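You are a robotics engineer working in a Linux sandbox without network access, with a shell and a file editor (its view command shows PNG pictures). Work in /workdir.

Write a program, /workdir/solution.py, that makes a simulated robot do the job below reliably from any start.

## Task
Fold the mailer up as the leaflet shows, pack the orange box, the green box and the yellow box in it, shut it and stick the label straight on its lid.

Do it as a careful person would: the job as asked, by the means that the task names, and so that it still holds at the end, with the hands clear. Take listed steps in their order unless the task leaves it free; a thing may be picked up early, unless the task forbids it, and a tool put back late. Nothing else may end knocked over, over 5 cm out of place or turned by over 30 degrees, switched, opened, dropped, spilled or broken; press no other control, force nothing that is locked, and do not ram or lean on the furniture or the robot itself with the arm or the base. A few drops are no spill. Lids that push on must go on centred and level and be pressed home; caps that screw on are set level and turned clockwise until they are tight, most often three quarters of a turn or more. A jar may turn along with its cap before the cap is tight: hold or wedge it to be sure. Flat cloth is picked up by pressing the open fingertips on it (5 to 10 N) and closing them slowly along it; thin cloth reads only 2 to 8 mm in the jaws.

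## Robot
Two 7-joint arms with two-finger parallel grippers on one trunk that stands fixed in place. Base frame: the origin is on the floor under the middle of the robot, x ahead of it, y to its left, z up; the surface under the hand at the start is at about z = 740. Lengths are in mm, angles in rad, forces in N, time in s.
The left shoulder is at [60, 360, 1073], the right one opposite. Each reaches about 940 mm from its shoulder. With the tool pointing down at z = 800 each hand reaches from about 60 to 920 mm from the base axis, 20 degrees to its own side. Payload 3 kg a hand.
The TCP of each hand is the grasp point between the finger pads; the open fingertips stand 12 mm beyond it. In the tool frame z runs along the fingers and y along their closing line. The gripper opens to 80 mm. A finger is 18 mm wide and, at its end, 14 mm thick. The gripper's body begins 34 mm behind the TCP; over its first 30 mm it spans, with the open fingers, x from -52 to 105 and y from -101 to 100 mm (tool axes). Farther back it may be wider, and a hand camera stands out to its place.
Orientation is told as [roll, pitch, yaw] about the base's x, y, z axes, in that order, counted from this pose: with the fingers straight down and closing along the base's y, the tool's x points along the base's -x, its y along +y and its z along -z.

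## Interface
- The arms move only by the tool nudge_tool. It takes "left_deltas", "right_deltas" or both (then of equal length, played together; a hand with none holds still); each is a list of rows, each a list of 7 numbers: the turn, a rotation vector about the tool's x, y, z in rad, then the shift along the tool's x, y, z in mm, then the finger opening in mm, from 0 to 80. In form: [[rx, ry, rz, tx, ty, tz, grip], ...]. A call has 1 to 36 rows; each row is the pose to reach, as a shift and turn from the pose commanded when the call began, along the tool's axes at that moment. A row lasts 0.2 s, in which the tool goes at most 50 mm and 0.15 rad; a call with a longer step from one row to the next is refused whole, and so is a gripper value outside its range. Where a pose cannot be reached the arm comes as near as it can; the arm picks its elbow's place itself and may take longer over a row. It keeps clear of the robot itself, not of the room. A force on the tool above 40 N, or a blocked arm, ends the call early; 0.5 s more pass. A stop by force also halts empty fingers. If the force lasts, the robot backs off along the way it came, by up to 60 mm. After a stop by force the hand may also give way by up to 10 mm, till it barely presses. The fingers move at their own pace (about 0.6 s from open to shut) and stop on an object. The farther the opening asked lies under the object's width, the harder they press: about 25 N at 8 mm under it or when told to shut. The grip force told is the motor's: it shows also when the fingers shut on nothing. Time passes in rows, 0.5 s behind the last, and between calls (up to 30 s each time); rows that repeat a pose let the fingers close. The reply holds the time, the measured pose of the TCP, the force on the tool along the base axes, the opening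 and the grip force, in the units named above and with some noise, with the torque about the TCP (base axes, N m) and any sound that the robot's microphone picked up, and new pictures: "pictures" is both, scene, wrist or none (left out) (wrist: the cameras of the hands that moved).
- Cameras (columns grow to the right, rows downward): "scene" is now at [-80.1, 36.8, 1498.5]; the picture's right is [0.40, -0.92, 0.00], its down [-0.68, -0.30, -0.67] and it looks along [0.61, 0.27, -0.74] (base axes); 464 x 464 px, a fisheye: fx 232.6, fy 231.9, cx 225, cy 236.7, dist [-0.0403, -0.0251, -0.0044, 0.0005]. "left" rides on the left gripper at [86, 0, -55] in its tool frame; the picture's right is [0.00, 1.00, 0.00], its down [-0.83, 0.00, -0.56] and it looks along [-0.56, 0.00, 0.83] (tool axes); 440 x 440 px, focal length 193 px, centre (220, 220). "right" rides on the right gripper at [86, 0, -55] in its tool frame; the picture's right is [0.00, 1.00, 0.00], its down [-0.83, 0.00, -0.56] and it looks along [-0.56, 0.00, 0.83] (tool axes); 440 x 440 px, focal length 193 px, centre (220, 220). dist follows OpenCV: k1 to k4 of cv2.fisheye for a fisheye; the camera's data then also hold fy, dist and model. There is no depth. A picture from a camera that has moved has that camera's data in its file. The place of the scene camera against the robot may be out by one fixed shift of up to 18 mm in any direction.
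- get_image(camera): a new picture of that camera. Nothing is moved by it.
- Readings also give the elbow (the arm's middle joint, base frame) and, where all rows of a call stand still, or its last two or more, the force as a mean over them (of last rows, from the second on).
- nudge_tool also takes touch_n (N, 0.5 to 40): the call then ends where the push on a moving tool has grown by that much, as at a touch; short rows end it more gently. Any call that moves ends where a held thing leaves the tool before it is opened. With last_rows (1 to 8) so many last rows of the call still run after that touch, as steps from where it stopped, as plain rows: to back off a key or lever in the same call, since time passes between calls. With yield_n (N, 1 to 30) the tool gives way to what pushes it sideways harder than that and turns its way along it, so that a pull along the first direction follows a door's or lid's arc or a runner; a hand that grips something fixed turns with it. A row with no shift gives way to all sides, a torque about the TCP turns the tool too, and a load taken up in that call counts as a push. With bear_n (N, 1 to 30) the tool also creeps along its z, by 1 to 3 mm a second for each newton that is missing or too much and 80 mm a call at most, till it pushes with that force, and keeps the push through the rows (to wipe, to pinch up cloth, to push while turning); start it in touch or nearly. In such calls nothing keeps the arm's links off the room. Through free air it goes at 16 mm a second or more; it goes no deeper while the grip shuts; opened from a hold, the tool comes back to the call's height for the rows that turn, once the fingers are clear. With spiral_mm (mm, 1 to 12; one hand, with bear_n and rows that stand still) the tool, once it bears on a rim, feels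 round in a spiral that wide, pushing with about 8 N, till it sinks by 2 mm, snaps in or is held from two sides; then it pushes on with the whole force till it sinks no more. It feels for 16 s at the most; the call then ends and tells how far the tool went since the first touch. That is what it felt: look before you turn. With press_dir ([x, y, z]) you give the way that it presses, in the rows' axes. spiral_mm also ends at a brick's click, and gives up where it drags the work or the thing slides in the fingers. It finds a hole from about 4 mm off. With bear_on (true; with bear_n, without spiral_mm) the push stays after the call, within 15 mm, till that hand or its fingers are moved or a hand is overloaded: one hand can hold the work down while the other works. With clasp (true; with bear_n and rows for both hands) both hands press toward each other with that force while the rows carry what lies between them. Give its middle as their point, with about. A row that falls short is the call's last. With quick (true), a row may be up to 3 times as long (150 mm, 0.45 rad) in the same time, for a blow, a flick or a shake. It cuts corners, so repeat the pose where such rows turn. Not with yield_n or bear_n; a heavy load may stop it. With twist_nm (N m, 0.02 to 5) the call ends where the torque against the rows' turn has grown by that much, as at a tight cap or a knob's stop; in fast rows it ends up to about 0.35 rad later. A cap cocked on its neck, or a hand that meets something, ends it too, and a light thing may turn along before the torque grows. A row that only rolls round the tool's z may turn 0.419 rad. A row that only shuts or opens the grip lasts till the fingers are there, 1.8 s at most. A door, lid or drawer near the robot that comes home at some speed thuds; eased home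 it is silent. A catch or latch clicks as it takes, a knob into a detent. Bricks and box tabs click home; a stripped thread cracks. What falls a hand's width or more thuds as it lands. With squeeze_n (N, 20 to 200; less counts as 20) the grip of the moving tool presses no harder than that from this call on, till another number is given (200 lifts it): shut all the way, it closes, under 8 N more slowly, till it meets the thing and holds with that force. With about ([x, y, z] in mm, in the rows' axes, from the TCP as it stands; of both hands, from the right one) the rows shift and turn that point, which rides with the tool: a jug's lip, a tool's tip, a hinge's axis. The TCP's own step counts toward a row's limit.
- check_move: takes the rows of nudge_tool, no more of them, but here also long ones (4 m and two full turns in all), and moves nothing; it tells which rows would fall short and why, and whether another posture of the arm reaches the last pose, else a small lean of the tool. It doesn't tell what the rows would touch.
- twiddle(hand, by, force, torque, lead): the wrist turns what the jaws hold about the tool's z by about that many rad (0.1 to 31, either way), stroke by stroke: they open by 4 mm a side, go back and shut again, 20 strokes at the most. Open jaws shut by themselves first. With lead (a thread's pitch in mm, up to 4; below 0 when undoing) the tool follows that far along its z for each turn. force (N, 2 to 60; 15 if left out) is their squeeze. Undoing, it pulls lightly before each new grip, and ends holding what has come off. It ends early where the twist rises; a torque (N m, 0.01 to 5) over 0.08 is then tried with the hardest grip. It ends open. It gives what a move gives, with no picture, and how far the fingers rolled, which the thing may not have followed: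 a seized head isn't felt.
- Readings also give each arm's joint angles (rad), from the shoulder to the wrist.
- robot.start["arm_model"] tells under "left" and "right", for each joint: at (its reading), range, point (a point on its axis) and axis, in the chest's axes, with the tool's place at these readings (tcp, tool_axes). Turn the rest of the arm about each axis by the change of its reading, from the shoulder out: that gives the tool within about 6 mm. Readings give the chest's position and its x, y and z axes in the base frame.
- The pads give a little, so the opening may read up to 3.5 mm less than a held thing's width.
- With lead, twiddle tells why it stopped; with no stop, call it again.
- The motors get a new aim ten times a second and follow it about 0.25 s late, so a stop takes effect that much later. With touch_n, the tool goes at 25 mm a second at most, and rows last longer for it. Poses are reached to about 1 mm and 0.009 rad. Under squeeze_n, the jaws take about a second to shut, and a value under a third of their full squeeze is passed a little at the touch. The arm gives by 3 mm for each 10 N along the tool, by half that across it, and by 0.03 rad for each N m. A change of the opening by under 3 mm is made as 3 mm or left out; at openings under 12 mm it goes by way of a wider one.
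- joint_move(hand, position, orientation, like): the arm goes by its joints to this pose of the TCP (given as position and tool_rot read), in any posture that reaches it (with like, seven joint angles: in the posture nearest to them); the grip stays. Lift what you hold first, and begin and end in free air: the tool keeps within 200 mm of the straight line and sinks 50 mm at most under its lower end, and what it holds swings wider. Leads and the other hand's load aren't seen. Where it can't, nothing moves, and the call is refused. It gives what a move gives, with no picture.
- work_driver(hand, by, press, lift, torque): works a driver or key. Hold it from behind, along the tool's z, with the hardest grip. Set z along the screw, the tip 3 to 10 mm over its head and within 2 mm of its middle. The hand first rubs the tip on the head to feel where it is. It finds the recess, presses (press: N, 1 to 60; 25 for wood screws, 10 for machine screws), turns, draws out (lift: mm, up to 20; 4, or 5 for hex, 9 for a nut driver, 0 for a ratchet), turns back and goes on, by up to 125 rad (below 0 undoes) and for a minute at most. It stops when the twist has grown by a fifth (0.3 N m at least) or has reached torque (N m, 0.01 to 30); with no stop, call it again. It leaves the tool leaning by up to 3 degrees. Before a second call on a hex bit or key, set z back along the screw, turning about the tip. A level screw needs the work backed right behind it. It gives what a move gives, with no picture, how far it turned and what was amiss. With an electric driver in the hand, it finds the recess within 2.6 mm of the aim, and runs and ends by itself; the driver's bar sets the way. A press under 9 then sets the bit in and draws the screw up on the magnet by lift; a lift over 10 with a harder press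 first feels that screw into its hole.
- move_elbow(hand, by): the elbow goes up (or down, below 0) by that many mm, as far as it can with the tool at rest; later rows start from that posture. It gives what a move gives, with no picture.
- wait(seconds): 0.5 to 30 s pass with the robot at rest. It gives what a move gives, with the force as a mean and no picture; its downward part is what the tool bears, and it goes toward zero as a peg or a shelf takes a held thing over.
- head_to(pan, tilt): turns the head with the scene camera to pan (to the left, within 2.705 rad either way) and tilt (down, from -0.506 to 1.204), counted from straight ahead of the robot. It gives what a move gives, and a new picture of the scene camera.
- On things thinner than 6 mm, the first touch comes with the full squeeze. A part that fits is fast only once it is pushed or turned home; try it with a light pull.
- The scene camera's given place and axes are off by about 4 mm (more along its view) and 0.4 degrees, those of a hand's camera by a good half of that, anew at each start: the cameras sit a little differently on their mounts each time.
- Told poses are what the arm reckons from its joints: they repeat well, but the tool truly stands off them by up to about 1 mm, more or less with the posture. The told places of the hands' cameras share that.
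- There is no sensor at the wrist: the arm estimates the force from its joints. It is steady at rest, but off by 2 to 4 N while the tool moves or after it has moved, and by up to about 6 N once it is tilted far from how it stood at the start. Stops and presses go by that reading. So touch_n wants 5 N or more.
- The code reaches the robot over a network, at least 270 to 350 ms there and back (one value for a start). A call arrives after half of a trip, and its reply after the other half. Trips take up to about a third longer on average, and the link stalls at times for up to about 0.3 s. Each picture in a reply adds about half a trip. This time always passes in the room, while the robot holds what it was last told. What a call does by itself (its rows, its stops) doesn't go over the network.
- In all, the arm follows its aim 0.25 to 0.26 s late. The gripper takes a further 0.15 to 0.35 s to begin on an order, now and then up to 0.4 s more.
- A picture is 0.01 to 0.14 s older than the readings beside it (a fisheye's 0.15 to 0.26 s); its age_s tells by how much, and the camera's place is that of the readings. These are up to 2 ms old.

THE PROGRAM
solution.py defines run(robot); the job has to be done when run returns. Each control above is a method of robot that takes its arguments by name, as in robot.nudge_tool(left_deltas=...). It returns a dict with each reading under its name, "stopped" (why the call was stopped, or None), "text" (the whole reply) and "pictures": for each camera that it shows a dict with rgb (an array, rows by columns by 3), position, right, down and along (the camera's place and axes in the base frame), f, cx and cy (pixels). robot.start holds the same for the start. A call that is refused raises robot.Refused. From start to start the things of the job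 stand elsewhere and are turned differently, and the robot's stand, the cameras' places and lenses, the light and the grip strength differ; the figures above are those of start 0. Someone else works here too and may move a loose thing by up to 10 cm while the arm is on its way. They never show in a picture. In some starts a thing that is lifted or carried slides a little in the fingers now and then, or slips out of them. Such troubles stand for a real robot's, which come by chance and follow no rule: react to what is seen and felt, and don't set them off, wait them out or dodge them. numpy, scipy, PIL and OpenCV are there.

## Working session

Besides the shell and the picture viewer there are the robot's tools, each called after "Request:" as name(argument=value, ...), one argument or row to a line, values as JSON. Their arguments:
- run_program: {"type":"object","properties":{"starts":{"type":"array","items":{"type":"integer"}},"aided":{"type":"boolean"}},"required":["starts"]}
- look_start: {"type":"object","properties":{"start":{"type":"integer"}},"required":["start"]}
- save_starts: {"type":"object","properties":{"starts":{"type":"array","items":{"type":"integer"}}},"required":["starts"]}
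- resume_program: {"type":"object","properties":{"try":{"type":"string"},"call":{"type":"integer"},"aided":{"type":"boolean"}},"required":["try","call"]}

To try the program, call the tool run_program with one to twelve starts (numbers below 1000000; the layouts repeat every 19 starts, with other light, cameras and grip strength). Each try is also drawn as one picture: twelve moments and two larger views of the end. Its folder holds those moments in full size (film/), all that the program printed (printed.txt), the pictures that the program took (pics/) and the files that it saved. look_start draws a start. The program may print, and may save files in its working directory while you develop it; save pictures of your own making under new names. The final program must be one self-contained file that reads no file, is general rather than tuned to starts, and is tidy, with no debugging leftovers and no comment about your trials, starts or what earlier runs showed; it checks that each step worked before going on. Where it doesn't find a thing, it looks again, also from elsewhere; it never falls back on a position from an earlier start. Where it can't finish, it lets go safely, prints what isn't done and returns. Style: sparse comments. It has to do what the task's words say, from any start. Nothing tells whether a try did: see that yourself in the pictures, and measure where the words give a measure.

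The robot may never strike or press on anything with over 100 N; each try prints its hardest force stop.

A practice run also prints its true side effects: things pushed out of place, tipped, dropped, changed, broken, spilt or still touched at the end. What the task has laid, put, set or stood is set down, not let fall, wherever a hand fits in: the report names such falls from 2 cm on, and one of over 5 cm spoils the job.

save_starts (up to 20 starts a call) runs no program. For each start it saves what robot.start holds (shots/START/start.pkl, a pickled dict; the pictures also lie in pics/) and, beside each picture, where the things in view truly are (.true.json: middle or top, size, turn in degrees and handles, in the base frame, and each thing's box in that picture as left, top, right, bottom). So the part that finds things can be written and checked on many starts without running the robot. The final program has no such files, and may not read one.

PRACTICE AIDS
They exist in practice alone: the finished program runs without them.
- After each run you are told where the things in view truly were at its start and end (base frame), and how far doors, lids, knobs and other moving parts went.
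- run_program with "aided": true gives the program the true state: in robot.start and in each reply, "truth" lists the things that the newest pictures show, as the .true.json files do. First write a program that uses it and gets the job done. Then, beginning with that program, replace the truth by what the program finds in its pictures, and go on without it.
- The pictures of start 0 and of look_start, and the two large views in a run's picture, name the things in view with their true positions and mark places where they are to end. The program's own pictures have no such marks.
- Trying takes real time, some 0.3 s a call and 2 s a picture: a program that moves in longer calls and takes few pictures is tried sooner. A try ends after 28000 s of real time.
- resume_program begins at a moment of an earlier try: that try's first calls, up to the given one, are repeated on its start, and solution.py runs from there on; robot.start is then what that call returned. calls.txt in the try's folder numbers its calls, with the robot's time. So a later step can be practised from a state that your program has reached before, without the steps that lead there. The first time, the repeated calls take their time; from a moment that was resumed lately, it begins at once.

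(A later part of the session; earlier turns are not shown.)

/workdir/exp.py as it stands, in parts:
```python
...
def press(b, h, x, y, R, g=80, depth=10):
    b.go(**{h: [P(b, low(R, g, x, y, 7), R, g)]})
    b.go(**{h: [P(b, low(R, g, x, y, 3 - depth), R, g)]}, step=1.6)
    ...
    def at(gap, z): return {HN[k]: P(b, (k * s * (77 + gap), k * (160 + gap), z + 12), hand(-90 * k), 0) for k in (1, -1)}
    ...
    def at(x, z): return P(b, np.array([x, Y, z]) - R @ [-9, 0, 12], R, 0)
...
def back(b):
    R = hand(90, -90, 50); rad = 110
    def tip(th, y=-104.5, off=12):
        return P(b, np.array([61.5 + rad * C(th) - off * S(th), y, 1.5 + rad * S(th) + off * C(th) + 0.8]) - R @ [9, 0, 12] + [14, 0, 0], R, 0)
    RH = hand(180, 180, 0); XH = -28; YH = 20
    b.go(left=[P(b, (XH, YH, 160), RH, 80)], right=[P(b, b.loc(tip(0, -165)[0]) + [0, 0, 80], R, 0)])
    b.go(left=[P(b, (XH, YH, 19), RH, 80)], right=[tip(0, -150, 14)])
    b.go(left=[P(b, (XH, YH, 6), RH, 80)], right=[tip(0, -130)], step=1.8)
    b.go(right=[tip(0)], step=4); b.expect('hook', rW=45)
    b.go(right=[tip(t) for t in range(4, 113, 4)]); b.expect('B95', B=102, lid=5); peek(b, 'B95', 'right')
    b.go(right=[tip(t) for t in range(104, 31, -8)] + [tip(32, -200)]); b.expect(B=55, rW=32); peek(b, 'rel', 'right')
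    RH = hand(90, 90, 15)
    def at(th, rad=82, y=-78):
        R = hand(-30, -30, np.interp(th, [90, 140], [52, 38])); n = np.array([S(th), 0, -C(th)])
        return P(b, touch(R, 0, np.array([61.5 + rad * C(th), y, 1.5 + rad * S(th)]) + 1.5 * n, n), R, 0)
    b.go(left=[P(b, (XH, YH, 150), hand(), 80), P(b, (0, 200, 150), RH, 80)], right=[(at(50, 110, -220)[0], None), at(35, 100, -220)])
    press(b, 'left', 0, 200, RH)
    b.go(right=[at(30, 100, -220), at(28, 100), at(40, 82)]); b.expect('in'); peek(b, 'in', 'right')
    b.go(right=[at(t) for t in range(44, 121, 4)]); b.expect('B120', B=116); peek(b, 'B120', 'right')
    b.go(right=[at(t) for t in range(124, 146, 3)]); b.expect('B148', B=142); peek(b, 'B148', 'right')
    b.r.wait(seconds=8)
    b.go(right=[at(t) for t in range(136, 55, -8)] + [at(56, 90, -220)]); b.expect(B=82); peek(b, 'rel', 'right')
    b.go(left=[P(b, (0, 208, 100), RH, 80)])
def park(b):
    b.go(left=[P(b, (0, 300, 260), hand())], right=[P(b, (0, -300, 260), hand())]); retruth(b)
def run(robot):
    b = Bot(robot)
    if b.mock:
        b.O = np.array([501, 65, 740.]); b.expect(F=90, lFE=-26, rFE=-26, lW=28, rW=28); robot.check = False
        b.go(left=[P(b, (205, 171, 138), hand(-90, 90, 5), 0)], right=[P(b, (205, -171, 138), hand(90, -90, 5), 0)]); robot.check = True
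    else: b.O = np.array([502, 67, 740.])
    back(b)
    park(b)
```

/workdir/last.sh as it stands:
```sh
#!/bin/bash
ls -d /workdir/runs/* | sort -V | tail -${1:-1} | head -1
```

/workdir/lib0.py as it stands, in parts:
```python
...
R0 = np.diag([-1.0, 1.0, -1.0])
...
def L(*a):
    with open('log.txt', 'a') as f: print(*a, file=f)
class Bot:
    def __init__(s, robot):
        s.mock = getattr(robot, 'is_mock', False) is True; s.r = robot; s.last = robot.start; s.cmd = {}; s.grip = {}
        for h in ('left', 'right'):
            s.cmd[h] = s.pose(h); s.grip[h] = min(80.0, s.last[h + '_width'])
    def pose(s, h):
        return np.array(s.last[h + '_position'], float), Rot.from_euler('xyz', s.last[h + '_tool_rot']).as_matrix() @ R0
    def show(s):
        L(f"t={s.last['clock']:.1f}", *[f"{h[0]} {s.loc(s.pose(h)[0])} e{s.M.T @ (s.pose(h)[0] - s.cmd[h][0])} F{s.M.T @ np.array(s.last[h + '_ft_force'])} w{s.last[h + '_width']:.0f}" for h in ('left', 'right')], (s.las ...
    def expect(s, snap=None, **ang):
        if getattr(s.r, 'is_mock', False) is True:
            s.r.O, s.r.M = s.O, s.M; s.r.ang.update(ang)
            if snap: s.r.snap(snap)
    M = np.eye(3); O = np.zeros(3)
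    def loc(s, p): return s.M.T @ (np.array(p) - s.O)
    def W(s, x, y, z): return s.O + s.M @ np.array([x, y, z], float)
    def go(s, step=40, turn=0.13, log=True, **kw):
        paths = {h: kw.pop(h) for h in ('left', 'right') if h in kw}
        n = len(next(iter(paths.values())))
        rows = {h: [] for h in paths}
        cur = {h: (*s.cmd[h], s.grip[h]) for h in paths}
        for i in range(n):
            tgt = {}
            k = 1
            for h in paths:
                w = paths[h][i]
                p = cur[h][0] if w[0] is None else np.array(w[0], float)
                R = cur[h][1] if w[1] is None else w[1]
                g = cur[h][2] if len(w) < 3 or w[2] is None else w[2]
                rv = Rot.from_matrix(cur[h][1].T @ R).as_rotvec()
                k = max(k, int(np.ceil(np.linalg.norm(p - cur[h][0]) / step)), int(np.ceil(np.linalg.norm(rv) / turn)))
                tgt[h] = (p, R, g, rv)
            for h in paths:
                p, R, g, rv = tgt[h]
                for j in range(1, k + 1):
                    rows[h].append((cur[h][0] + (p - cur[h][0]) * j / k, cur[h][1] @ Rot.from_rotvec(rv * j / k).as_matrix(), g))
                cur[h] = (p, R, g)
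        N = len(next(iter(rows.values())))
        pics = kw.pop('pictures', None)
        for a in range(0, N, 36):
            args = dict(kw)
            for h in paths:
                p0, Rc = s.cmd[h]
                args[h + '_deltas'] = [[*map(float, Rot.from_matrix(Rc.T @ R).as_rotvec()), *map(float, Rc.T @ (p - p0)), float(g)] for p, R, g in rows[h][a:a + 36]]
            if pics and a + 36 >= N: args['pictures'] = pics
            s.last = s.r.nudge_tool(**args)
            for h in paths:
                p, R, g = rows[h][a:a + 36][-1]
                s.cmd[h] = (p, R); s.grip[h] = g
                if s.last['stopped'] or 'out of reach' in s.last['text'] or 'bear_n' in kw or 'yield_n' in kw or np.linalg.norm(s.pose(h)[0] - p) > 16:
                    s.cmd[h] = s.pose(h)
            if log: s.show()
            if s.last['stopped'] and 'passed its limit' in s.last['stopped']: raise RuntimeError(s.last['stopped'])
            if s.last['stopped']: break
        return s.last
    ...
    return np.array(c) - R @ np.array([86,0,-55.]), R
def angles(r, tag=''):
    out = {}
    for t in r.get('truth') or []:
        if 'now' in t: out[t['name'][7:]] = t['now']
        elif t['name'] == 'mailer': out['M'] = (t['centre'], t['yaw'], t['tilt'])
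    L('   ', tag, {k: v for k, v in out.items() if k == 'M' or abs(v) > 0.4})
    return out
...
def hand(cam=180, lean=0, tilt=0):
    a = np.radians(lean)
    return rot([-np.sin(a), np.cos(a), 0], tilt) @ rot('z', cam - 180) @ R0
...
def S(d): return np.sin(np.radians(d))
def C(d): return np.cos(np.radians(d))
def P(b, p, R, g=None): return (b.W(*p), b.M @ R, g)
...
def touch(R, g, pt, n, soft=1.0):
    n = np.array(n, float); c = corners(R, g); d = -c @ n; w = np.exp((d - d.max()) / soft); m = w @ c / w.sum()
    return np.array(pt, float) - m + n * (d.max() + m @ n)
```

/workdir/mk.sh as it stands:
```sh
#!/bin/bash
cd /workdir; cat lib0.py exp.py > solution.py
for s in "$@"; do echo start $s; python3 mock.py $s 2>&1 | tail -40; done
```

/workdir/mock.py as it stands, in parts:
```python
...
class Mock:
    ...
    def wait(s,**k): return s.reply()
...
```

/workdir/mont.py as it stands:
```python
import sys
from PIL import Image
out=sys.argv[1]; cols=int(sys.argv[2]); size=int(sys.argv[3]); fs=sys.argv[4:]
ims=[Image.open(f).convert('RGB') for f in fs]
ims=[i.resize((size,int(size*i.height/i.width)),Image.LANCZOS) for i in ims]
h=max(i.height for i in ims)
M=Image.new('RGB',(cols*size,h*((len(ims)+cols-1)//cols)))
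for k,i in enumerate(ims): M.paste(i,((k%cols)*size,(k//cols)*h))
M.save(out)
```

```bash
cd /workdir; python3 - <<'E'
s=open('lib0.py').read()
s=s.replace('''class Bot:
''','''def split(R):
    z = R[:, 2]; a = np.cross([0, 0, -1.], z); s = np.linalg.norm(a)
    lean = a * np.arctan2(s, -z[2]) / max(s, 1e-12)
    T = Rot.from_rotvec(-lean).as_matrix() @ R @ R0.T
    return np.r_[lean[:2], np.arctan2(T[1, 0], T[0, 0])]
def join(v): return Rot.from_rotvec([v[0], v[1], 0]).as_matrix() @ Rot.from_rotvec([0, 0, v[2]]).as_matrix() @ R0
class Bot:
''')
s=s.replace("rv = Rot.from_matrix(cur[h][1].T @ R).as_rotvec()\n","rv = split(R) - split(cur[h][1])\n")
s=s.replace("int(np.ceil(np.linalg.norm(rv) / turn))","int(np.ceil(np.linalg.norm(rv) * 1.1 / turn))")
s=s.replace("cur[h][1] @ Rot.from_rotvec(rv * j / k).as_matrix()","join(split(cur[h][1]) + rv * j / k)")
open('lib0.py','w').write(s)
s=open('exp.py').read()
s=s.replace("right=[(at(50, 110, -220)[0], None), at(35, 100, -220)])","right=[(b.W(150, -260, 170), None), (b.W(150, -260, 170), at(35)[1])])")
s=s.replace("[at(30, 100, -220), at(28, 100), at(40, 82)]","[at(35, 100, -220), at(33, 100), at(42, 82)]")
open('exp.py','w').write(s)
E
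./mk.sh 0
```

```text
start 0
3  rblock/table:4.8
4  lfing+/base:-9.0 lfing-/base:-9.0 rblock/table:2.8 lbody/F:4.7 lbody/lFE:5.5
5  rfing+/rW:-14.8 rfing-/rW:-14.4 rblock/table:2.8 rbody/rW:5.8
6  rfing+/rW:-9.8 rfing-/rW:-9.1 lbody/rfing-:24.9
7  rbody/rW:0.6
11  lfing+/lI:-10.0 lfing-/lI:-10.0
12  rblock/rW:-3.1 rblock/lid:-3.0 IK right err14 margin0.28 j2
13  rbody/lid:-48.9 rbody/rW:-38.9 rgrip7/tuck:-35.5 rl7/rW:-30.0 rgrip7/lid:-29.7 rfing-/lid:-21.6 rblock/lid:-21.1
14  rfing-/lid:-26.8 rfing+/lid:-17.8 rfing+/rW:-14.3 rfing-/B:-11.3 rbody/rW:-8.7 rblock/lid:-8.7 rbody/lid:-8.5
```

```bash
cd /workdir; sed -i 's/\[at(35, 100, -220), at(33, 100), at(42, 82)\]/[at(38, 82, -200), at(38, 82)]/' exp.py; ./mk.sh 0 | grep IK
```

```text
(no output)
```

Request:
resume_program(
  try="018_start0",
  call=19,
  aided=true,
)

```text
start 0: the program ran to its end; ended at 137 s after 24 calls; force stops 0; side effects: none; picture: runs/019_start0/film.png
truly, at the start (base frame, mm): mailer middle [523.0, 65.0, 741.0], turned -95.0 degrees; orange box middle [584.0, -273.0, 756.0], turned -84.0 degrees; mailer inside top [527.0, 64.0, 743.0], turned -95.0 degrees; green box middle [668.0, -269.0, 756.0], turned -91.0 degrees; yellow box middle [752.0, -264.0, 756.0], turned -85.0 degrees; label middle [661.0, 444.0, 815.0], turned -91.0 degrees; mailer left back ear middle [629.0, 179.0, 741.0], turned to 0.0 degrees (shut 90.0, open 0.0); mailer left outer wall middle [534.0, 199.0, 741.0], turned to 0.0 degrees (shut 90.0, open 0.0); mailer left wall top middle [537.0, 239.0, 741.0], turned to 0.0 degrees (shut 90.0, open 0.0); mailer left inner wall middle [540.0, 278.0, 741.0], turned to 0.0 degrees (shut 90.0, open 0.0); mailer left lid wing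 middle [726.0, 163.0, 741.0], turned to 0.0 degrees (shut 90.0, open 0.0); mailer right inner wall middle [506.0, -149.0, 741.0], turned to 0.0 degrees (shut 90.0, open 0.0); mailer back wall middle [621.0, 57.0, 741.0], turned to -0.0 degrees (shut 90.0, open 0.0); service kit board middle [669.0, -268.0, 744.0], turned -87.0 degrees; mailer left front ear middle [437.0, 195.0, 741.0], turned to -0.0 degrees (shut 90.0, open 0.0); mailer right wall top middle [509.0, -110.0, 741.0], turned to 0.0 degrees (shut 90.0, open 0.0)
truly, at the end (base frame, mm): mailer middle [462.0, 69.0, 741.0], turned -90.0 degrees; orange box middle [584.0, -273.0, 756.0], turned -84.0 degrees; mailer inside top [466.0, 69.0, 743.0], turned -90.0 degrees; green box middle [668.0, -269.0, 756.0], turned -91.0 degrees; yellow box middle [752.0, -264.0, 756.0], turned -85.0 degrees; label middle [661.0, 444.0, 815.0], turned -91.0 degrees; mailer left lid wing middle [566.0, 180.0, 869.0], turned to 28.7 degrees (shut 90.0, open 0.0); mailer right lid wing middle [563.0, -41.0, 870.0], turned to 33.9 degrees (shut 90.0, open 0.0); mailer left inner wall middle [463.0, 284.0, 742.0], turned to 0.8 degrees (shut 90.0, open 0.0); mailer right inner wall middle [460.0, -145.0, 742.0], turned to 0.0 degrees (shut 90.0, open 0.0); mailer left back ear middle [537.0, 191.0, 774.0], turned to -0.9 degrees (shut 90.0, open 0.0); mailer left wall top middle [463.0, 244.0, 742.0], turned to -0.4 degrees (shut 90.0, open 0.0); mailer right back ear middle [535.0, -54.0, 774.0], turned to 0.0 degrees (shut 90.0, open 0.0); mailer right wall top middle [460.0, -105.0, 742.0], turned to 0.1 degrees (shut 90.0, open 0.0); label feeder middle [687.0, 444.0, 777.0], turned -91.0 degrees; service kit board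 middle [669.0, -268.0, 744.0], turned -87.0 degrees
truly, parts that move: mailer left back ear turns from 90 (shut) to 0 (open) degrees: 0 at the start, -0.9 to 0 on the way, -0.9 at the end; mailer left outer wall turns from 90 (shut) to 0 (open) degrees: 0 at the start, -0.5 to 2.1 on the way, 0 at the end; mailer left wall top turns from 90 (shut) to 0 (open) degrees: 0 at the start, -0.8 to 0 on the way, -0.4 at the end; mailer left inner wall turns from 90 (shut) to 0 (open) degrees: 0 at the start, -0.4 to 0.9 on the way, 0.8 at the end; mailer left lid wing turns from 90 (shut) to 0 (open) degrees: 0 at the start, 0 to 61 on the way, 28.7 at the end; mailer right inner wall turns from 90 (shut) to 0 (open) degrees: 0 at the start, 0 to 0 on the way, 0 at the end; mailer back wall turns from 90 (shut) to 0 (open) degrees: -0 at the start, -0 to 128.5 on the way, 128.4 at the end; mailer left front ear turns from 90 (shut) to 0 (open) degrees: -0 at the start, -49.6 to 0.2 on the way, -26.1 at the end
```

```bash
cd /workdir; cut -c1-250 $(./last.sh)/log.txt
```

```text
t=67.6 l [-28.2  20.7 158.7] e[-0.2  0.7 -1.3] F[ 2.   0.3 -1.3] w80 r [ 185.7 -179.5   94.9] e[ 0.2  0.5 -0.2] F[ 3.4  1.5 -1.5] w0  
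t=69.3 l [-28.1  21.1  17.2] e[-0.1  1.1 -1.8] F[ 1.  -0.3  0.9] w80 r [ 186.  -165.1   17. ] e[ 0.5 -0.1 -0.1] F[ 3.   1.  -0.3] w0  
t=72.8 l [-27.7  20.7  14.4] e[0.3 0.7 8.4] F[-6.6  5.4 27.6] w80 r [ 184.6 -145.1   15.1] e[-0.9 -0.1 -0. ] F[ 2.9  1.7 -0.9] w0  
t=75.9 l [-27.6  20.6  14.4] e[0.4 0.6 8.4] F[-6.1  4.9 27.2] w80 r [ 185.2 -120.    15.4] e[-0.3 -0.5  0.3] F[0.6 0.6 2.7] w0  
t=82.5 l [-27.2  20.4  14.4] e[0.8 0.4 8.4] F[-5.4  4.5 27.2] w80 r [  23.4 -120.6  101. ] e[ 0.2 -1.1  0.4] F[5.5 0.3 0.1] w0  
    B95 {'M': ([502.0, 67.0, 741.0], -90.0, 0), 'right lid wing': 64.1, 'front wall': 90.4, 'back wall': 98.9, 'left front ear': -26.2, 'right front ear': -26.2, 'lid': 2.4}
t=86.7 l [-26.9  20.4  14.5] e[1.1 0.4 8.5] F[-5.5  5.5 28.4] w80 r [ 162.7 -215.2   72.3] e[ 0.3 -0.2  0.7] F[ 3.7  2.8 -1.2] w0  
    rel {'M': ([502.0, 67.0, 741.0], -90.0, 0), 'front wall': 90.4, 'right lid wing': 34.0, 'left front ear': -26.2, 'back wall': 30.1, 'right front ear': -26.2}
t=96.2 l [ -3.7 176.1 149.1] e[ 0.1  0.4 -0.9] F[ 0.2 -2.1 -0.8] w80 r [ 150.2 -259.9  170.7] e[0.2 0.1 0.7] F[ 0.9  3.  -0.9] w0  
t=98.1 l [  0.6 201.3 149. ] e[ 0.6  1.3 -1. ] F[ 1.2 -0.6 -1.6] w80 r [ 150.2 -260.   170.6] e[0.2 0.  0.6] F[ 1.1  2.5 -1.9] w0  
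t=99.9 l [  0.5 195.4  19.6] e[ 0.5  1.  -1.3] F[1.4 0.8 1. ] w80 r [ 150.8 -260.3  170.6] e[ 0.8 -0.3  0.6] F[ 1.9  3.  -0.7] w0  
t=102.6 l [  0.8 195.1  14.9] e[0.8 0.7 8. ] F[-2.4 -0.5 27.6] w80 r [ 150.3 -260.2  170.9] e[ 0.3 -0.2  0.9] F[ 1.8  2.8 -1.1] w0  
t=105.3 l [  0.5 196.5  14.8] e[0.5 2.1 7.9] F[-2.6  2.7 27.3] w80 r [146.2 -74.7  51.1] e[-0.7 -1.   0.1] F[ 1.2  1.4 -0.9] w0  
    in {'M': ([489.0, 70.0, 745.0], -87.0, 2), 'left wall top': -0.8, 'left inner wall': 0.8, 'left outer wall': 2.1, 'right lid wing': 34.2, 'lid': 0.6, 'back wall': 48.6, 'left front ear': -26.1, 'tuck flap': 1.2}
t=110.7 l [  0.6 196.5  14.8] e[0.6 2.1 7.9] F[-2.   2.1 27.2] w80 r [ 43.4 -74.8  78.1] e[ 2.  -1.7  1.9] F[ 4.2 -1.   3.2] w0  
    B120 {'M': ([478.0, 69.0, 742.0], -91.0, 0), 'left inner wall': 0.8, 'left wall top': -0.7, 'right lid wing': 34.2, 'left back ear': -0.9, 'back wall': 101.1, 'lid': -6.7, 'left front ear': -26.1}
t=113.8 l [  0.7 196.9  14.8] e[0.7 2.5 7.9] F[-2.   3.5 27.4] w80 r [  3.7 -68.1  64.2] e[-0.1 -0.8  0.4] F[ 2.3  0.7 -0.1] w0  
    B148 {'M': ([472.0, 69.0, 742.0], -92.0, 0), 'left inner wall': 0.9, 'left wall top': -0.8, 'left back ear': -0.9, 'back wall': 128.5, 'right lid wing': 33.9, 'lid': -4.4, 'front wall': 80.8}
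t=128.0 l [  0.8 196.9  14.8] e[0.8 2.5 7.9] F[-1.6  3.2 26.8] w80 r [ 133.2 -214.7   76.1] e[0.2 0.7 0.5] F[ 1.9  1.8 -0.2] w0  
    rel {'M': ([472.0, 69.0, 742.0], -92.0, 0), 'left inner wall': 0.9, 'left wall top': -0.5, 'left outer wall': -0.5, 'left back ear': -0.9, 'left front ear': -26.1, 'left lid wing': 28.7}
t=130.1 l [ -0.4 208.7  99.3] e[-0.4  0.7 -0.7] F[ 0.8 -1.7 -0.3] w80 r [ 134.  -214.3   74.9] e[ 1.   1.1 -0.7] F[ 1.5  1.5 -0.9] w0  
t=136.5 l [  0.  300.4 259.5] e[ 0.   0.4 -0.5] F[ 1.2 -1.8  0.2] w80 r [   1.6 -299.3  260.7] e[1.6 0.7 0.7] F[-0.8  0.1 -0.4] w0  
frame [462.  69. 740.] 0.0
     {'M': ([462.0, 69.0, 741.0], -90.0, 0), 'left lid wing': 28.7, 'right lid wing': 33.9, 'left inner wall': 0.8, 'left back ear': -0.9}
```

View /workdir/runs/019_start0/film.png

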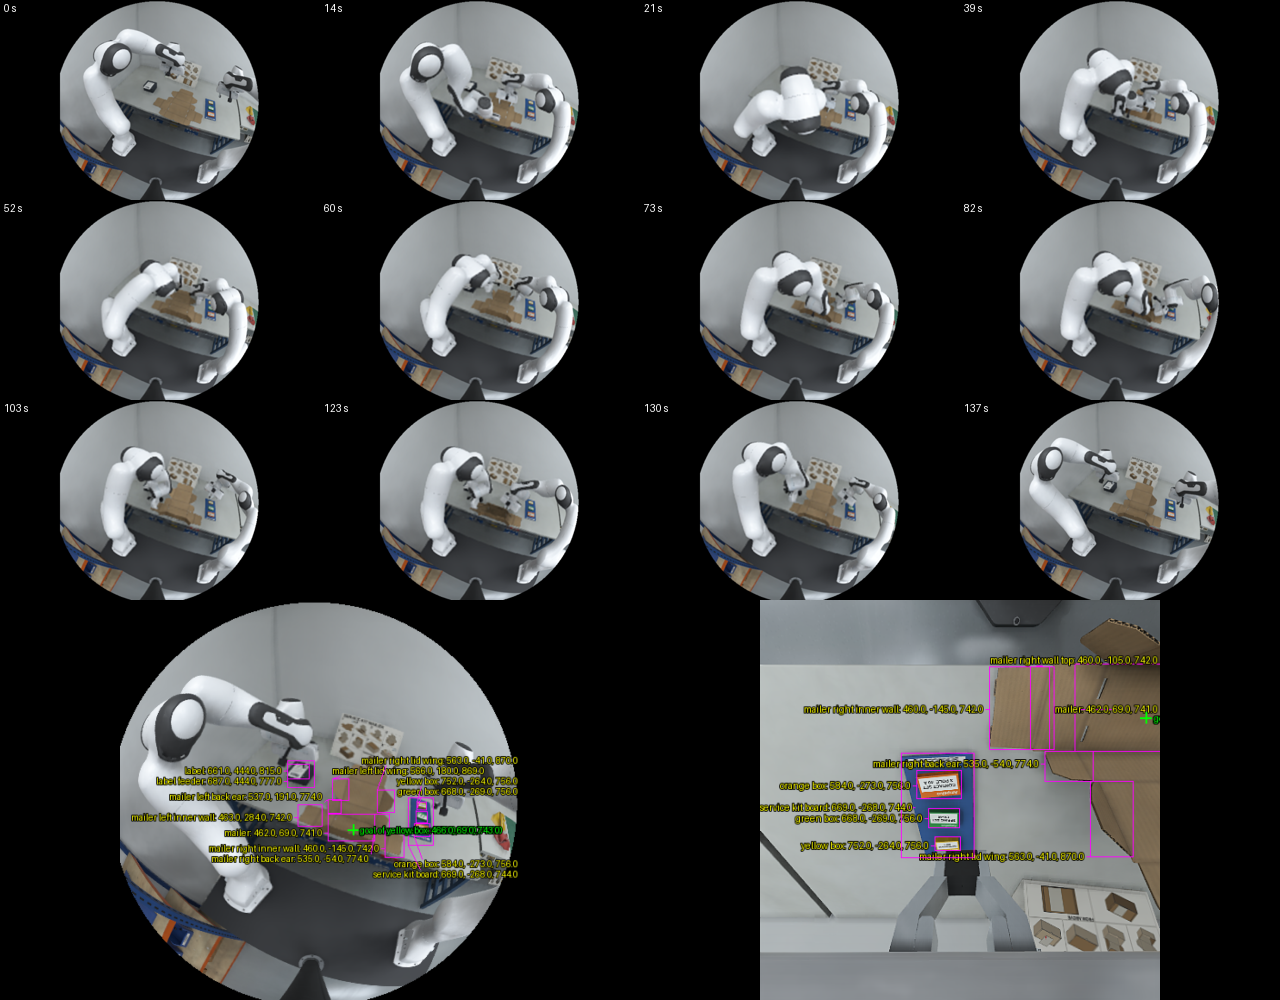

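```bash
cd /workdir; ls runs/019_start0/pics/*.png; python3 mont.py v/a.png 3 440 runs/019_start0/pics/0[1-9]*_right.png runs/019_start0/pics/00[1-9]*_right.png
```

```text
runs/019_start0/pics/037_right.png
runs/019_start0/pics/039_right.png
runs/019_start0/pics/047_right.png
runs/019_start0/pics/050_right.png
runs/019_start0/pics/052_right.png
runs/019_start0/pics/056_right.png
runs/019_start0/pics/060_scene.pngTraceback (most recent call last):
  File "/workdir/mont.py", line 4, in <module>
    ims=[Image.open(f).convert('RGB') for f in fs]
         ~~~~~~~~~~^^^
    fp = builtins.open(filename, "rb")
FileNotFoundError: [Errno 2] No such file or directory: 'runs/019_start0/pics/00[1-9]*_right.png'
```

View /workdir/v/a.png

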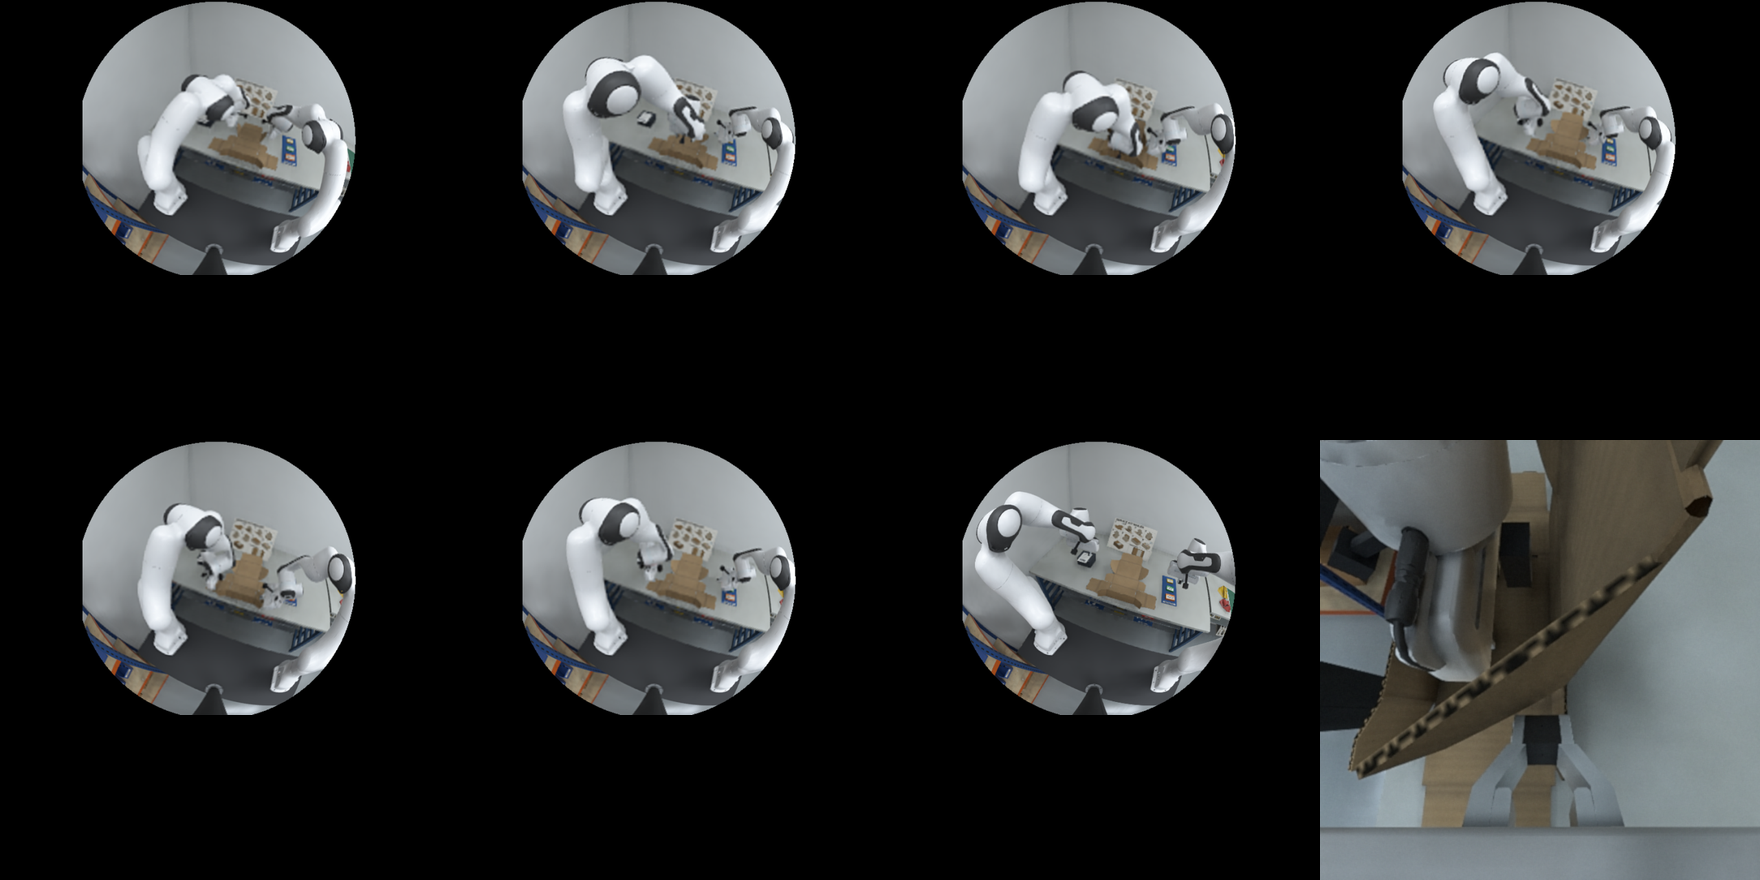

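```bash
cd /workdir; python3 - <<'E'
s=open('lib0.py').read()
s=s.replace("        pics = kw.pop('pictures', None)\n","        pics = kw.pop('pictures', s.dense)\n")
s=s.replace("            if log: s.show()\n","            if log: s.show()\n            if 'pictures' in args and not s.mock: angles(s.last)\n")
s=s.replace("    M = np.eye(3); O = np.zeros(3)\n","    M = np.eye(3); O = np.zeros(3); dense = None\n")
s=s.replace("out[t['name'][7:]] = t['now']","out[SHORT.get(t['name'][7:], t['name'])] = t['now']")
s=s.replace("def angles(r, tag=''):","SHORT = {'front wall': 'F', 'back wall': 'B', 'lid': 'lid', 'tuck flap': 'tuck', **{f'{a} {k}': a[0] + v for a in ('left', 'right') for k, v in {'front ear': 'FE', 'back ear': 'BE', 'outer wall': 'O', 'wall top': 'T', 'inner wall': 'I', 'lid wing': 'W'}.items()}}\ndef angles(r, tag=''):")
s=s.replace("""L('   ', tag, {k: v for k, v in out.items() if k == 'M' or abs(v) > 0.4})""","""L('   ', tag, *[f'{k}={v}' for k, v in sorted(out.items()) if k == 'M' or abs(v) > 1.4])""")
a=s.index("    def show(s):"); z=s.index("    def expect(")
s=s[:a]+'''    def show(s, hs=('left', 'right')):
        f = lambda v: ','.join(f'{x:.0f}' for x in v); g = lambda v: ','.join(f'{x:.1f}' for x in v)
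        L(f"t={s.last['clock']:.0f}", *[f"{h[0]}({f(s.loc(s.pose(h)[0]))}) e({g(s.M.T @ (s.pose(h)[0] - s.cmd[h][0]))}) F({f(s.M.T @ np.array(s.last[h + '_ft_force']))}) w{s.last[h + '_width']:.0f}" for h in hs], (s.last['stopped'] or '')[:70], [l[:200] for l in s.last['text'].split('\\n') if not l.startswith(('clock','left_','right_','chest','head','left joints','right joints','stopped','truth'))] or '')
'''+s[z:]
open('lib0.py','w').write(s)
s=open('exp.py').read()
a=s.index("    RH = hand(90, 90, 15)\n    def at(th, rad=82"); z=s.index('def park(b):')
s=s[:a]+'''    back2(b)
def back2(b):
    RH = hand(90, 90, 20); XH = -28; YH = 20
    def at(th, y=None):
        az = np.interp(th, [30, 70], [-90, -65]); R = hand(az + 180, az, 50); n = np.array([S(th), 0, -C(th)]); rad = np.interp(th, [30, 70], [110, 95])
        y = np.interp(th, [30, 70], [-104, -84]) if y is None else y
        return P(b, touch(R, 0, np.array([61.5 + rad * C(th), y, 1.5 + rad * S(th)]) + 1.5 * n, n), R, 0)
    b.dense = 'both'
    b.go(left=[P(b, (XH, YH, 20), hand(), 80)], step=4)
    b.go(left=[P(b, (XH, YH, 130), hand(), 80)])
    b.go(left=[P(b, (XH, 195, 150), hand(), 80), P(b, (0, 195, 150), RH, 80)])
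    press(b, 'left', 0, 190, RH)
    b.go(right=[at(18, -200), at(18)]); b.expect('in')
    b.go(right=[at(t) for t in range(22, 91, 4)]); b.expect('B90', B=86, rW=55)
    b.go(right=[at(t) for t in range(94, 123, 4)]); b.expect('B120', B=116)
    b.go(right=[at(t) for t in range(124, 149, 3)]); b.expect('B148', B=142)
    b.r.wait(seconds=8)
    b.go(right=[at(t) for t in range(140, 55, -8)] + [at(56, -220)]); b.expect(B=82, rW=35)
    b.go(left=[P(b, (0, 200, 60), RH, 80), P(b, (0, 270, 150), RH, 80)])
'''+s[z:]
s=s.replace("b.O = np.array([501, 65, 740.]); b.expect(F=90, lFE=-26, rFE=-26, lW=28, rW=28)","b.O = np.array([501, 65, 740.]); b.expect(F=90, lFE=-26, rFE=-26, lW=28, rW=34, B=30)")
s=s.replace("b.go(left=[P(b, (205, 171, 138), hand(-90, 90, 5), 0)], right=[P(b, (205, -171, 138), hand(90, -90, 5), 0)])","b.go(left=[P(b, (-28, 20, 14), hand(), 80)], right=[P(b, (162, -215, 72), hand(90, -90, 50), 0)])")
s=s.replace("    back(b)\n    park","    back2(b)\n    park")
open('exp.py','w').write(s)
E
./mk.sh 0; cat runs/019_start0/calls.txt | sed -n 18,30p
```

```text
start 0
6  lfing+/lI:-10.0 lfing-/lI:-10.0 lfing+/lT:-4.6 lfing-/lT:-4.6
8  rbody/rW:-18.2 rfing+/rW:-15.4 rfing-/rW:-10.4 rblock/rW:-3.5 rbody/lid:4.1
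9  rbody/rW:-22.3 rfing-/rW:-21.3 rfing+/rW:-20.6 rfing+/lid:-13.0 rbody/lid:-10.7 rcam/tuck:-10.5 rfing-/lid:-6.8
10  rfing-/rW:-26.2 rfing+/lid:-18.9 rfing+/rW:-18.7 rfing-/lid:-13.2 rbody/rW:-8.2 rcam/lid:-7.7 rcam/tuck:-4.7
18 60.1 s get_image
19 63.9 s nudge_tool
20 67.6 s nudge_tool
21 69.3 s nudge_tool
22 72.8 s nudge_tool
23 75.9 s nudge_tool
24 82.5 s nudge_tool
25 82.9 s get_image
26 86.7 s nudge_tool
27 87.2 s get_image
28 96.2 s nudge_tool
29 98.1 s nudge_tool
30 99.9 s nudge_tool
```

Request:
resume_program(
  try="019_start0",
  call=27,
  aided=true,
)

```text
start 0: the program crashed; ended at 99 s after 4 calls; force stops 1, the hardest at 40 N; side effects: sk box left inner is still touched; picture: runs/020_start0/film.png
truly, at the start (base frame, mm): mailer middle [523.0, 65.0, 741.0], turned -95.0 degrees; orange box middle [584.0, -273.0, 756.0], turned -84.0 degrees; mailer inside top [527.0, 64.0, 743.0], turned -95.0 degrees; green box middle [668.0, -269.0, 756.0], turned -91.0 degrees; yellow box middle [752.0, -264.0, 756.0], turned -85.0 degrees; label middle [661.0, 444.0, 815.0], turned -91.0 degrees; mailer left back ear middle [629.0, 179.0, 741.0], turned to 0.0 degrees (shut 90.0, open 0.0); mailer left outer wall middle [534.0, 199.0, 741.0], turned to 0.0 degrees (shut 90.0, open 0.0); mailer left wall top middle [537.0, 239.0, 741.0], turned to 0.0 degrees (shut 90.0, open 0.0); mailer left inner wall middle [540.0, 278.0, 741.0], turned to 0.0 degrees (shut 90.0, open 0.0); mailer left lid wing middle [726.0, 163.0, 741.0], turned to 0.0 degrees (shut 90.0, open 0.0); mailer right inner wall middle [506.0, -149.0, 741.0], turned to 0.0 degrees (shut 90.0, open 0.0); mailer back wall middle [621.0, 57.0, 741.0], turned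 to -0.0 degrees (shut 90.0, open 0.0); service kit board middle [669.0, -268.0, 744.0], turned -87.0 degrees; mailer left front ear middle [437.0, 195.0, 741.0], turned to -0.0 degrees (shut 90.0, open 0.0); mailer right wall top middle [509.0, -110.0, 741.0], turned to 0.0 degrees (shut 90.0, open 0.0)
truly, at the end (base frame, mm): mailer middle [502.0, 67.0, 742.0], turned -90.0 degrees; orange box middle [584.0, -273.0, 756.0], turned -84.0 degrees; mailer inside top [506.0, 67.0, 743.0], turned -90.0 degrees; green box middle [668.0, -269.0, 756.0], turned -91.0 degrees; mailer left wall top middle [502.0, 242.0, 742.0], turned to -1.0 degrees (shut 90.0, open 0.0); mailer left inner wall middle [502.0, 281.0, 741.0], turned to 1.0 degrees (shut 90.0, open 0.0); mailer left outer wall middle [502.0, 202.0, 742.0], turned to 0.1 degrees (shut 90.0, open 0.0); mailer left front ear middle [428.0, 186.0, 777.0], turned to -26.2 degrees (shut 90.0, open 0.0); mailer right lid wing middle [671.0, -42.0, 823.0], turned to 34.0 degrees (shut 90.0, open 0.0); mailer left back ear middle [593.0, 190.0, 760.0], turned to 0.0 degrees (shut 90.0, open 0.0); mailer right back ear middle [594.0, -55.0, 760.0], turned to 0.0 degrees (shut 90.0, open 0.0); service kit board middle [669.0, -268.0, 744.0], turned -87.0 degrees; mailer right inner wall middle [503.0, -147.0, 742.0], turned to -0.0 degrees (shut 90.0, open 0.0); mailer right wall top middle [503.0, -108.0, 742.0], turned to 0.0 degrees (shut 90.0, open 0.0); mailer right outer wall middle [503.0, -68.0, 742.0], turned to 0.1 degrees (shut 90.0, open 0.0); mailer left lid wing middle [671.0, 179.0, 821.0], turned to 28.8 degrees (shut 90.0, open 0.0)
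truly, parts that move: mailer left back ear turns from 90 (shut) to 0 (open) degrees: 0 at the start, 0 to 0 on the way, 0 at the end; mailer left outer wall turns from 90 (shut) to 0 (open) degrees: 0 at the start, 0 to 0.1 on the way, 0.1 at the end; mailer left wall top turns from 90 (shut) to 0 (open) degrees: 0 at the start, -1 to 0 on the way, -1 at the end; mailer left inner wall turns from 90 (shut) to 0 (open) degrees: 0 at the start, 0 to 1 on the way, 1 at the end; mailer left lid wing turns from 90 (shut) to 0 (open) degrees: 0 at the start, 0 to 28.8 on the way, 28.8 at the end; mailer right inner wall turns from 90 (shut) to 0 (open) degrees: 0 at the start, 0 to 0 on the way, -0 at the end; mailer back wall turns from 90 (shut) to 0 (open) degrees: -0 at the start, -0 to 99 on the way, 31.3 at the end; mailer left front ear turns from 90 (shut) to 0 (open) degrees: -0 at the start, -26.2 to -0 on the way, -26.2 at the end
Traceback (most recent call last):
  File "solution.py", line 207, in run
    back2(b)
    ~~~~~^^^
  File "solution.py", line 191, in back2
    press(b, 'left', 0, 190, RH)
    ~~~~~^^^^^^^^^^^^^^^^^^^^^^^
  File "solution.py", line 132, in press
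    b.go(**{h: [P(b, low(R, g, x, y, 7), R, g)]})
    ~~~~^^^^^^^^^^^^^^^^^^^^^^^^^^^^^^^^^^^^^^^^^
  File "solution.py", line 71, in go
    if s.last['stopped'] and 'passed its limit' in s.last['stopped']: raise RuntimeError(s.last['stopped'])
                                                                      ^^^^^^^^^^^^^^^^^^^^^^^^^^^^^^^^^^^^^
RuntimeError: stopped in row 4 (left hand): the force on the tool passed its limit at 40 N (the readings are from after the stop); the commanded pose is now the measured one
```

```bash
cd /workdir; cut -c1-250 $(./last.sh)/log.txt
```

```text
t=89 l(-27,20,14) e(1.0,0.3,-5.6) F(1,0,11) w80 r(163,-216,72) e(0.3,0.4,-0.4) F(4,2,-1) w0  
     B=30.1 F=90.4 M=([502.0, 67.0, 741.0], -90.0, 0) lFE=-26.2 rFE=-26.2 rW=34.0
t=91 l(-29,20,120) e(-0.6,-0.1,-9.5) F(1,-2,-1) w80 r(163,-216,72) e(0.4,0.3,-0.5) F(3,3,-1) w0  
     B=31.3 F=90.4 M=([502.0, 67.0, 742.0], -90.0, 0) lFE=-26.2 rFE=-26.2 rW=34.0
t=96 l(-0,194,142) e(-0.3,-0.5,-8.4) F(2,-1,-1) w80 r(163,-216,72) e(0.5,0.4,-0.5) F(3,3,-0) w0  
     M=([502.0, 67.0, 742.0], -90.0, 0) lFE=-26.2 lW=28.8 rW=34.0
t=99 l(0,186,17) e(0.0,0.0,0.0) F(2,1,3) w80 r(163,-216,72) e(0.4,0.2,-0.4) F(4,2,-1) w0 stopped in row 4 (left hand): the force on the tool passed its limit a ['stops so far: 1, the hardest at 40 N']
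     M=([502.0, 67.0, 742.0], -90.0, 0) lFE=-26.2 lW=28.8 rW=34.0
```

```bash
cd /workdir; python3 - <<'E'
s=open('exp.py').read()
s=s.replace("    b.go(left=[P(b, (XH, YH, 20), hand(), 80)], step=4)\n","    b.go(left=[P(b, (XH, YH, 30), hand(), 80)], step=4); b.cmd['left'] = b.pose('left')\n")
open('exp.py','w').write(s)
E
./mk.sh
```

```text
(no output)
```

Request:
resume_program(
  try="019_start0",
  call=27,
  aided=true,
)

```text
start 0: the program ran to its end; ended at 136 s after 14 calls; force stops 0; side effects: none; picture: runs/021_start0/film.png
truly, at the start (base frame, mm): mailer middle [523.0, 65.0, 741.0], turned -95.0 degrees; orange box middle [584.0, -273.0, 756.0], turned -84.0 degrees; mailer inside top [527.0, 64.0, 743.0], turned -95.0 degrees; green box middle [668.0, -269.0, 756.0], turned -91.0 degrees; yellow box middle [752.0, -264.0, 756.0], turned -85.0 degrees; label middle [661.0, 444.0, 815.0], turned -91.0 degrees; mailer left back ear middle [629.0, 179.0, 741.0], turned to 0.0 degrees (shut 90.0, open 0.0); mailer left outer wall middle [534.0, 199.0, 741.0], turned to 0.0 degrees (shut 90.0, open 0.0); mailer left wall top middle [537.0, 239.0, 741.0], turned to 0.0 degrees (shut 90.0, open 0.0); mailer left inner wall middle [540.0, 278.0, 741.0], turned to 0.0 degrees (shut 90.0, open 0.0); mailer left lid wing middle [726.0, 163.0, 741.0], turned to 0.0 degrees (shut 90.0, open 0.0); mailer right inner wall middle [506.0, -149.0, 741.0], turned to 0.0 degrees (shut 90.0, open 0.0); mailer back wall middle [621.0, 57.0, 741.0], turned to -0.0 degrees (shut 90.0, open 0.0); service kit board middle [669.0, -268.0, 744.0], turned -87.0 degrees; mailer left front ear middle [437.0, 195.0, 741.0], turned to -0.0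 degrees (shut 90.0, open 0.0); mailer right wall top middle [509.0, -110.0, 741.0], turned to 0.0 degrees (shut 90.0, open 0.0)
truly, at the end (base frame, mm): mailer middle [484.0, 72.0, 741.0], turned -95.0 degrees; orange box middle [584.0, -273.0, 756.0], turned -84.0 degrees; mailer inside top [488.0, 72.0, 743.0], turned -95.0 degrees; green box middle [668.0, -269.0, 756.0], turned -91.0 degrees; yellow box middle [752.0, -264.0, 756.0], turned -85.0 degrees; label middle [661.0, 444.0, 815.0], turned -91.0 degrees; mailer right lid wing middle [593.0, -47.0, 861.0], turned to 34.2 degrees (shut 90.0, open 0.0); mailer left lid wing middle [613.0, 172.0, 860.0], turned to 28.8 degrees (shut 90.0, open 0.0); mailer left inner wall middle [503.0, 286.0, 742.0], turned to 0.8 degrees (shut 90.0, open 0.0); mailer right inner wall middle [466.0, -141.0, 742.0], turned to -0.0 degrees (shut 90.0, open 0.0); mailer left wall top middle [500.0, 247.0, 742.0], turned to -0.8 degrees (shut 90.0, open 0.0); mailer right back ear middle [545.0, -56.0, 775.0], turned to -0.8 degrees (shut 90.0, open 0.0); mailer left front ear middle [422.0, 198.0, 777.0], turned to -26.2 degrees (shut 90.0, open 0.0); mailer right wall top middle [469.0, -102.0, 742.0], turned to 0.0 degrees (shut 90.0, open 0.0); mailer left back ear middle [566.0, 188.0, 775.0], turned to -1.1 degrees (shut 90.0, open 0.0); label feeder middle [687.0, 444.0, 777.0], turned -91.0 degrees
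truly, parts that move: mailer left back ear turns from 90 (shut) to 0 (open) degrees: 0 at the start, -10.7 to 0 on the way, -1.1 at the end; mailer left outer wall turns from 90 (shut) to 0 (open) degrees: 0 at the start, 0 to 6.6 on the way, 0.1 at the end; mailer left wall top turns from 90 (shut) to 0 (open) degrees: 0 at the start, -1 to 0 on the way, -0.8 at the end; mailer left inner wall turns from 90 (shut) to 0 (open) degrees: 0 at the start, 0 to 1.1 on the way, 0.8 at the end; mailer left lid wing turns from 90 (shut) to 0 (open) degrees: 0 at the start, 0 to 28.8 on the way, 28.8 at the end; mailer right inner wall turns from 90 (shut) to 0 (open) degrees: 0 at the start, 0 to 0 on the way, -0 at the end; mailer back wall turns from 90 (shut) to 0 (open) degrees: -0 at the start, -0 to 141.2 on the way, 74.6 at the end; mailer left front ear turns from 90 (shut) to 0 (open) degrees: -0 at the start, -26.2 to -0 on the way, -26.2 at the end
```

```bash
cd /workdir; cut -c1-250 $(./last.sh)/log.txt
```

```text
t=89 l(-28,21,21) e(0.0,0.8,-9.4) F(2,1,0) w80 r(163,-216,72) e(0.4,0.4,-0.5) F(4,2,-1) w0  
     B=31.0 F=90.4 M=([502.0, 67.0, 742.0], -90.0, 0) lFE=-26.2 rFE=-26.2 rW=34.0
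t=91 l(-29,20,130) e(-1.3,0.0,0.0) F(0,0,-1) w80 r(163,-216,72) e(0.4,0.5,-0.4) F(4,2,-0) w0  
     B=31.0 F=90.4 M=([502.0, 67.0, 742.0], -90.0, 0) lFE=-26.2 rFE=-26.2 rW=34.0
t=96 l(-0,194,150) e(-0.3,-1.2,0.2) F(2,-0,-1) w80 r(163,-216,72) e(0.4,0.2,-0.5) F(2,2,0) w0  
     M=([502.0, 67.0, 742.0], -90.0, 0) lFE=-26.2 lW=28.8 rW=34.0
t=98 l(0,186,22) e(0.0,-0.0,1.0) F(3,1,-1) w80 r(163,-216,72) e(0.3,0.4,-0.4) F(4,2,-1) w0  
     M=([502.0, 67.0, 742.0], -90.0, 0) lFE=-26.2 lW=28.8 rW=34.0
t=101 l(0,185,16) e(0.0,-0.4,9.1) F(-3,-0,26) w80 r(163,-216,72) e(0.0,0.2,-0.1) F(4,2,-1) w0  
     M=([502.0, 67.0, 742.0], -90.0, 0) lFE=-26.2 lW=28.8 rW=34.0
t=104 l(0,185,16) e(0.1,-0.4,9.1) F(-3,-1,27) w80 r(180,-118,35) e(0.1,0.5,0.0) F(4,2,-1) w0  
     B=31.0 M=([502.0, 67.0, 742.0], -90.0, 0) lFE=-26.2 rW=34.0
t=109 l(0,185,16) e(0.3,-0.3,9.1) F(-2,0,27) w80 r(84,-92,98) e(1.6,-0.6,1.1) F(8,-1,1) w0  
     B=88.3 M=([500.0, 67.0, 745.0], -90.0, 2) lFE=-26.2 lO=2.2 lid=-11.4 rW=35.4
t=112 l(0,186,16) e(0.3,-0.1,9.1) F(-2,1,27) w80 r(30,-84,98) e(3.3,-2.9,1.0) F(9,-4,2) w0  
     B=128.2 M=([497.0, 68.0, 753.0], -91.0, 7) lBE=-8.9 lFE=-26.1 lO=6.6 lid=-48.4 rW=35.4
t=115 l(1,187,17) e(1.0,1.7,9.2) F(1,4,25) w80 r(0,-87,72) e(4.5,-6.2,4.2) F(6,-13,7) w0  
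     B=140.4 M=([483.0, 72.0, 745.0], -96.0, 2) lBE=-8.7 lFE=-26.2 lO=2.3 lid=-63.1 rBE=-7.8 rFE=-26.1 rO=-1.8 rW=35.4
t=128 l(1,188,17) e(1.2,2.2,9.2) F(0,6,25) w80 r(137,-231,85) e(0.5,-0.1,0.3) F(3,2,-2) w0  
     B=74.6 F=90.5 M=([485.0, 72.0, 742.0], -95.0, 0) lFE=-26.2 lW=28.8 rW=34.2
t=130 l(0,269,150) e(0.1,-1.2,0.1) F(1,-2,-1) w80 r(137,-230,84) e(1.0,0.1,-0.7) F(3,0,-1) w0  
     M=([484.0, 72.0, 741.0], -95.0, 0) lFE=-26.2 lW=28.8 lid=-35.5 rW=34.2
t=135 l(0,299,261) e(0.1,-0.9,0.9) F(1,-1,-2) w80 r(1,-299,261) e(1.2,1.0,1.0) F(-1,0,-1) w0  
     M=([484.0, 72.0, 741.0], -95.0, 0) lFE=-26.2 lW=28.8 rW=34.2
frame [484.  72. 740.] -5.0
     M=([484.0, 72.0, 741.0], -95.0, 0) lFE=-26.2 lW=28.8 rW=34.2
```

```bash
cd /workdir; ls runs/021_start0/pics/*.png | xargs -n1 basename | tr '\n' ' '; cd runs/021_start0/pics; python3 /workdir/mont.py /workdir/v/a.png 4 440 $(ls *_right.png | sed -n 6,9p) $(ls *_left.png | sed -n 6,9p)
```

```text
042_right.png 043_left.png 043_scene.png 044_left.png 044_scene.png 045_left.png 045_scene.png 046_left.png 046_scene.png 047_left.png 047_scene.png 048_right.png 048_scene.png 049_right.png 049_scene.png 050_right.png 050_scene.png 051_right.png 051_scene.png 054_right.png 054_scene.png 055_left.png 055_scene.png 056_left.png 056_right.png 056_scene.png 057_scene.png 
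```

View /workdir/v/a.png

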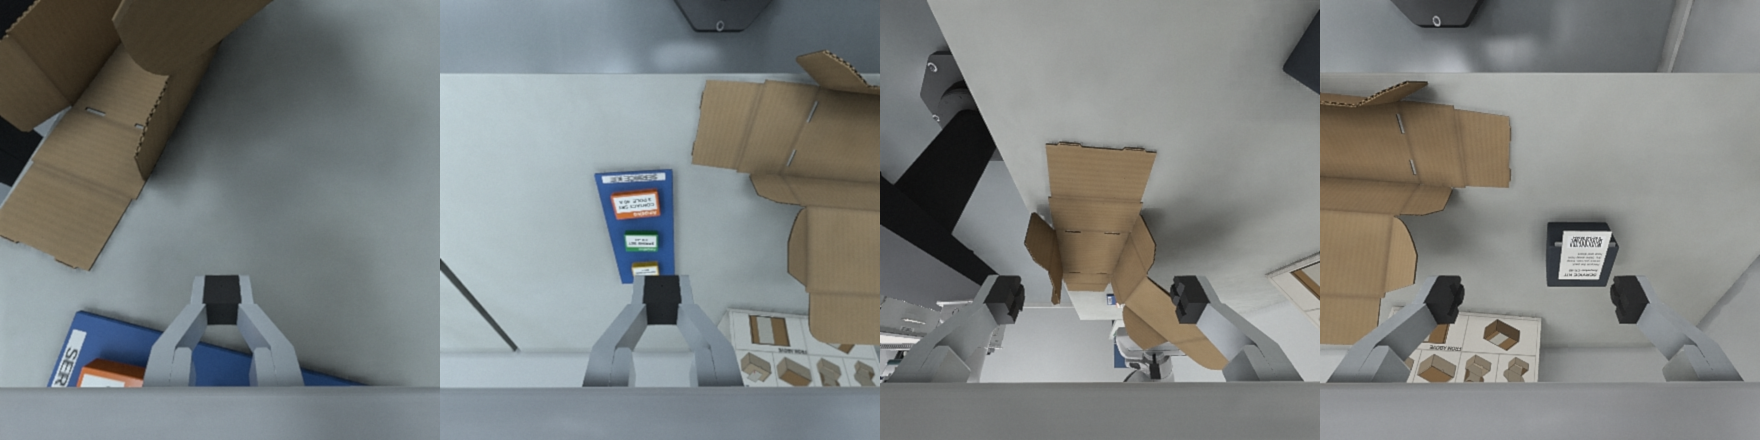

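```bash
cd /workdir/runs/021_start0/pics; python3 /workdir/mont.py /workdir/v/a.png 4 440 048_right.png 049_right.png 050_right.png 051_right.png
```

```text
(no output)
```

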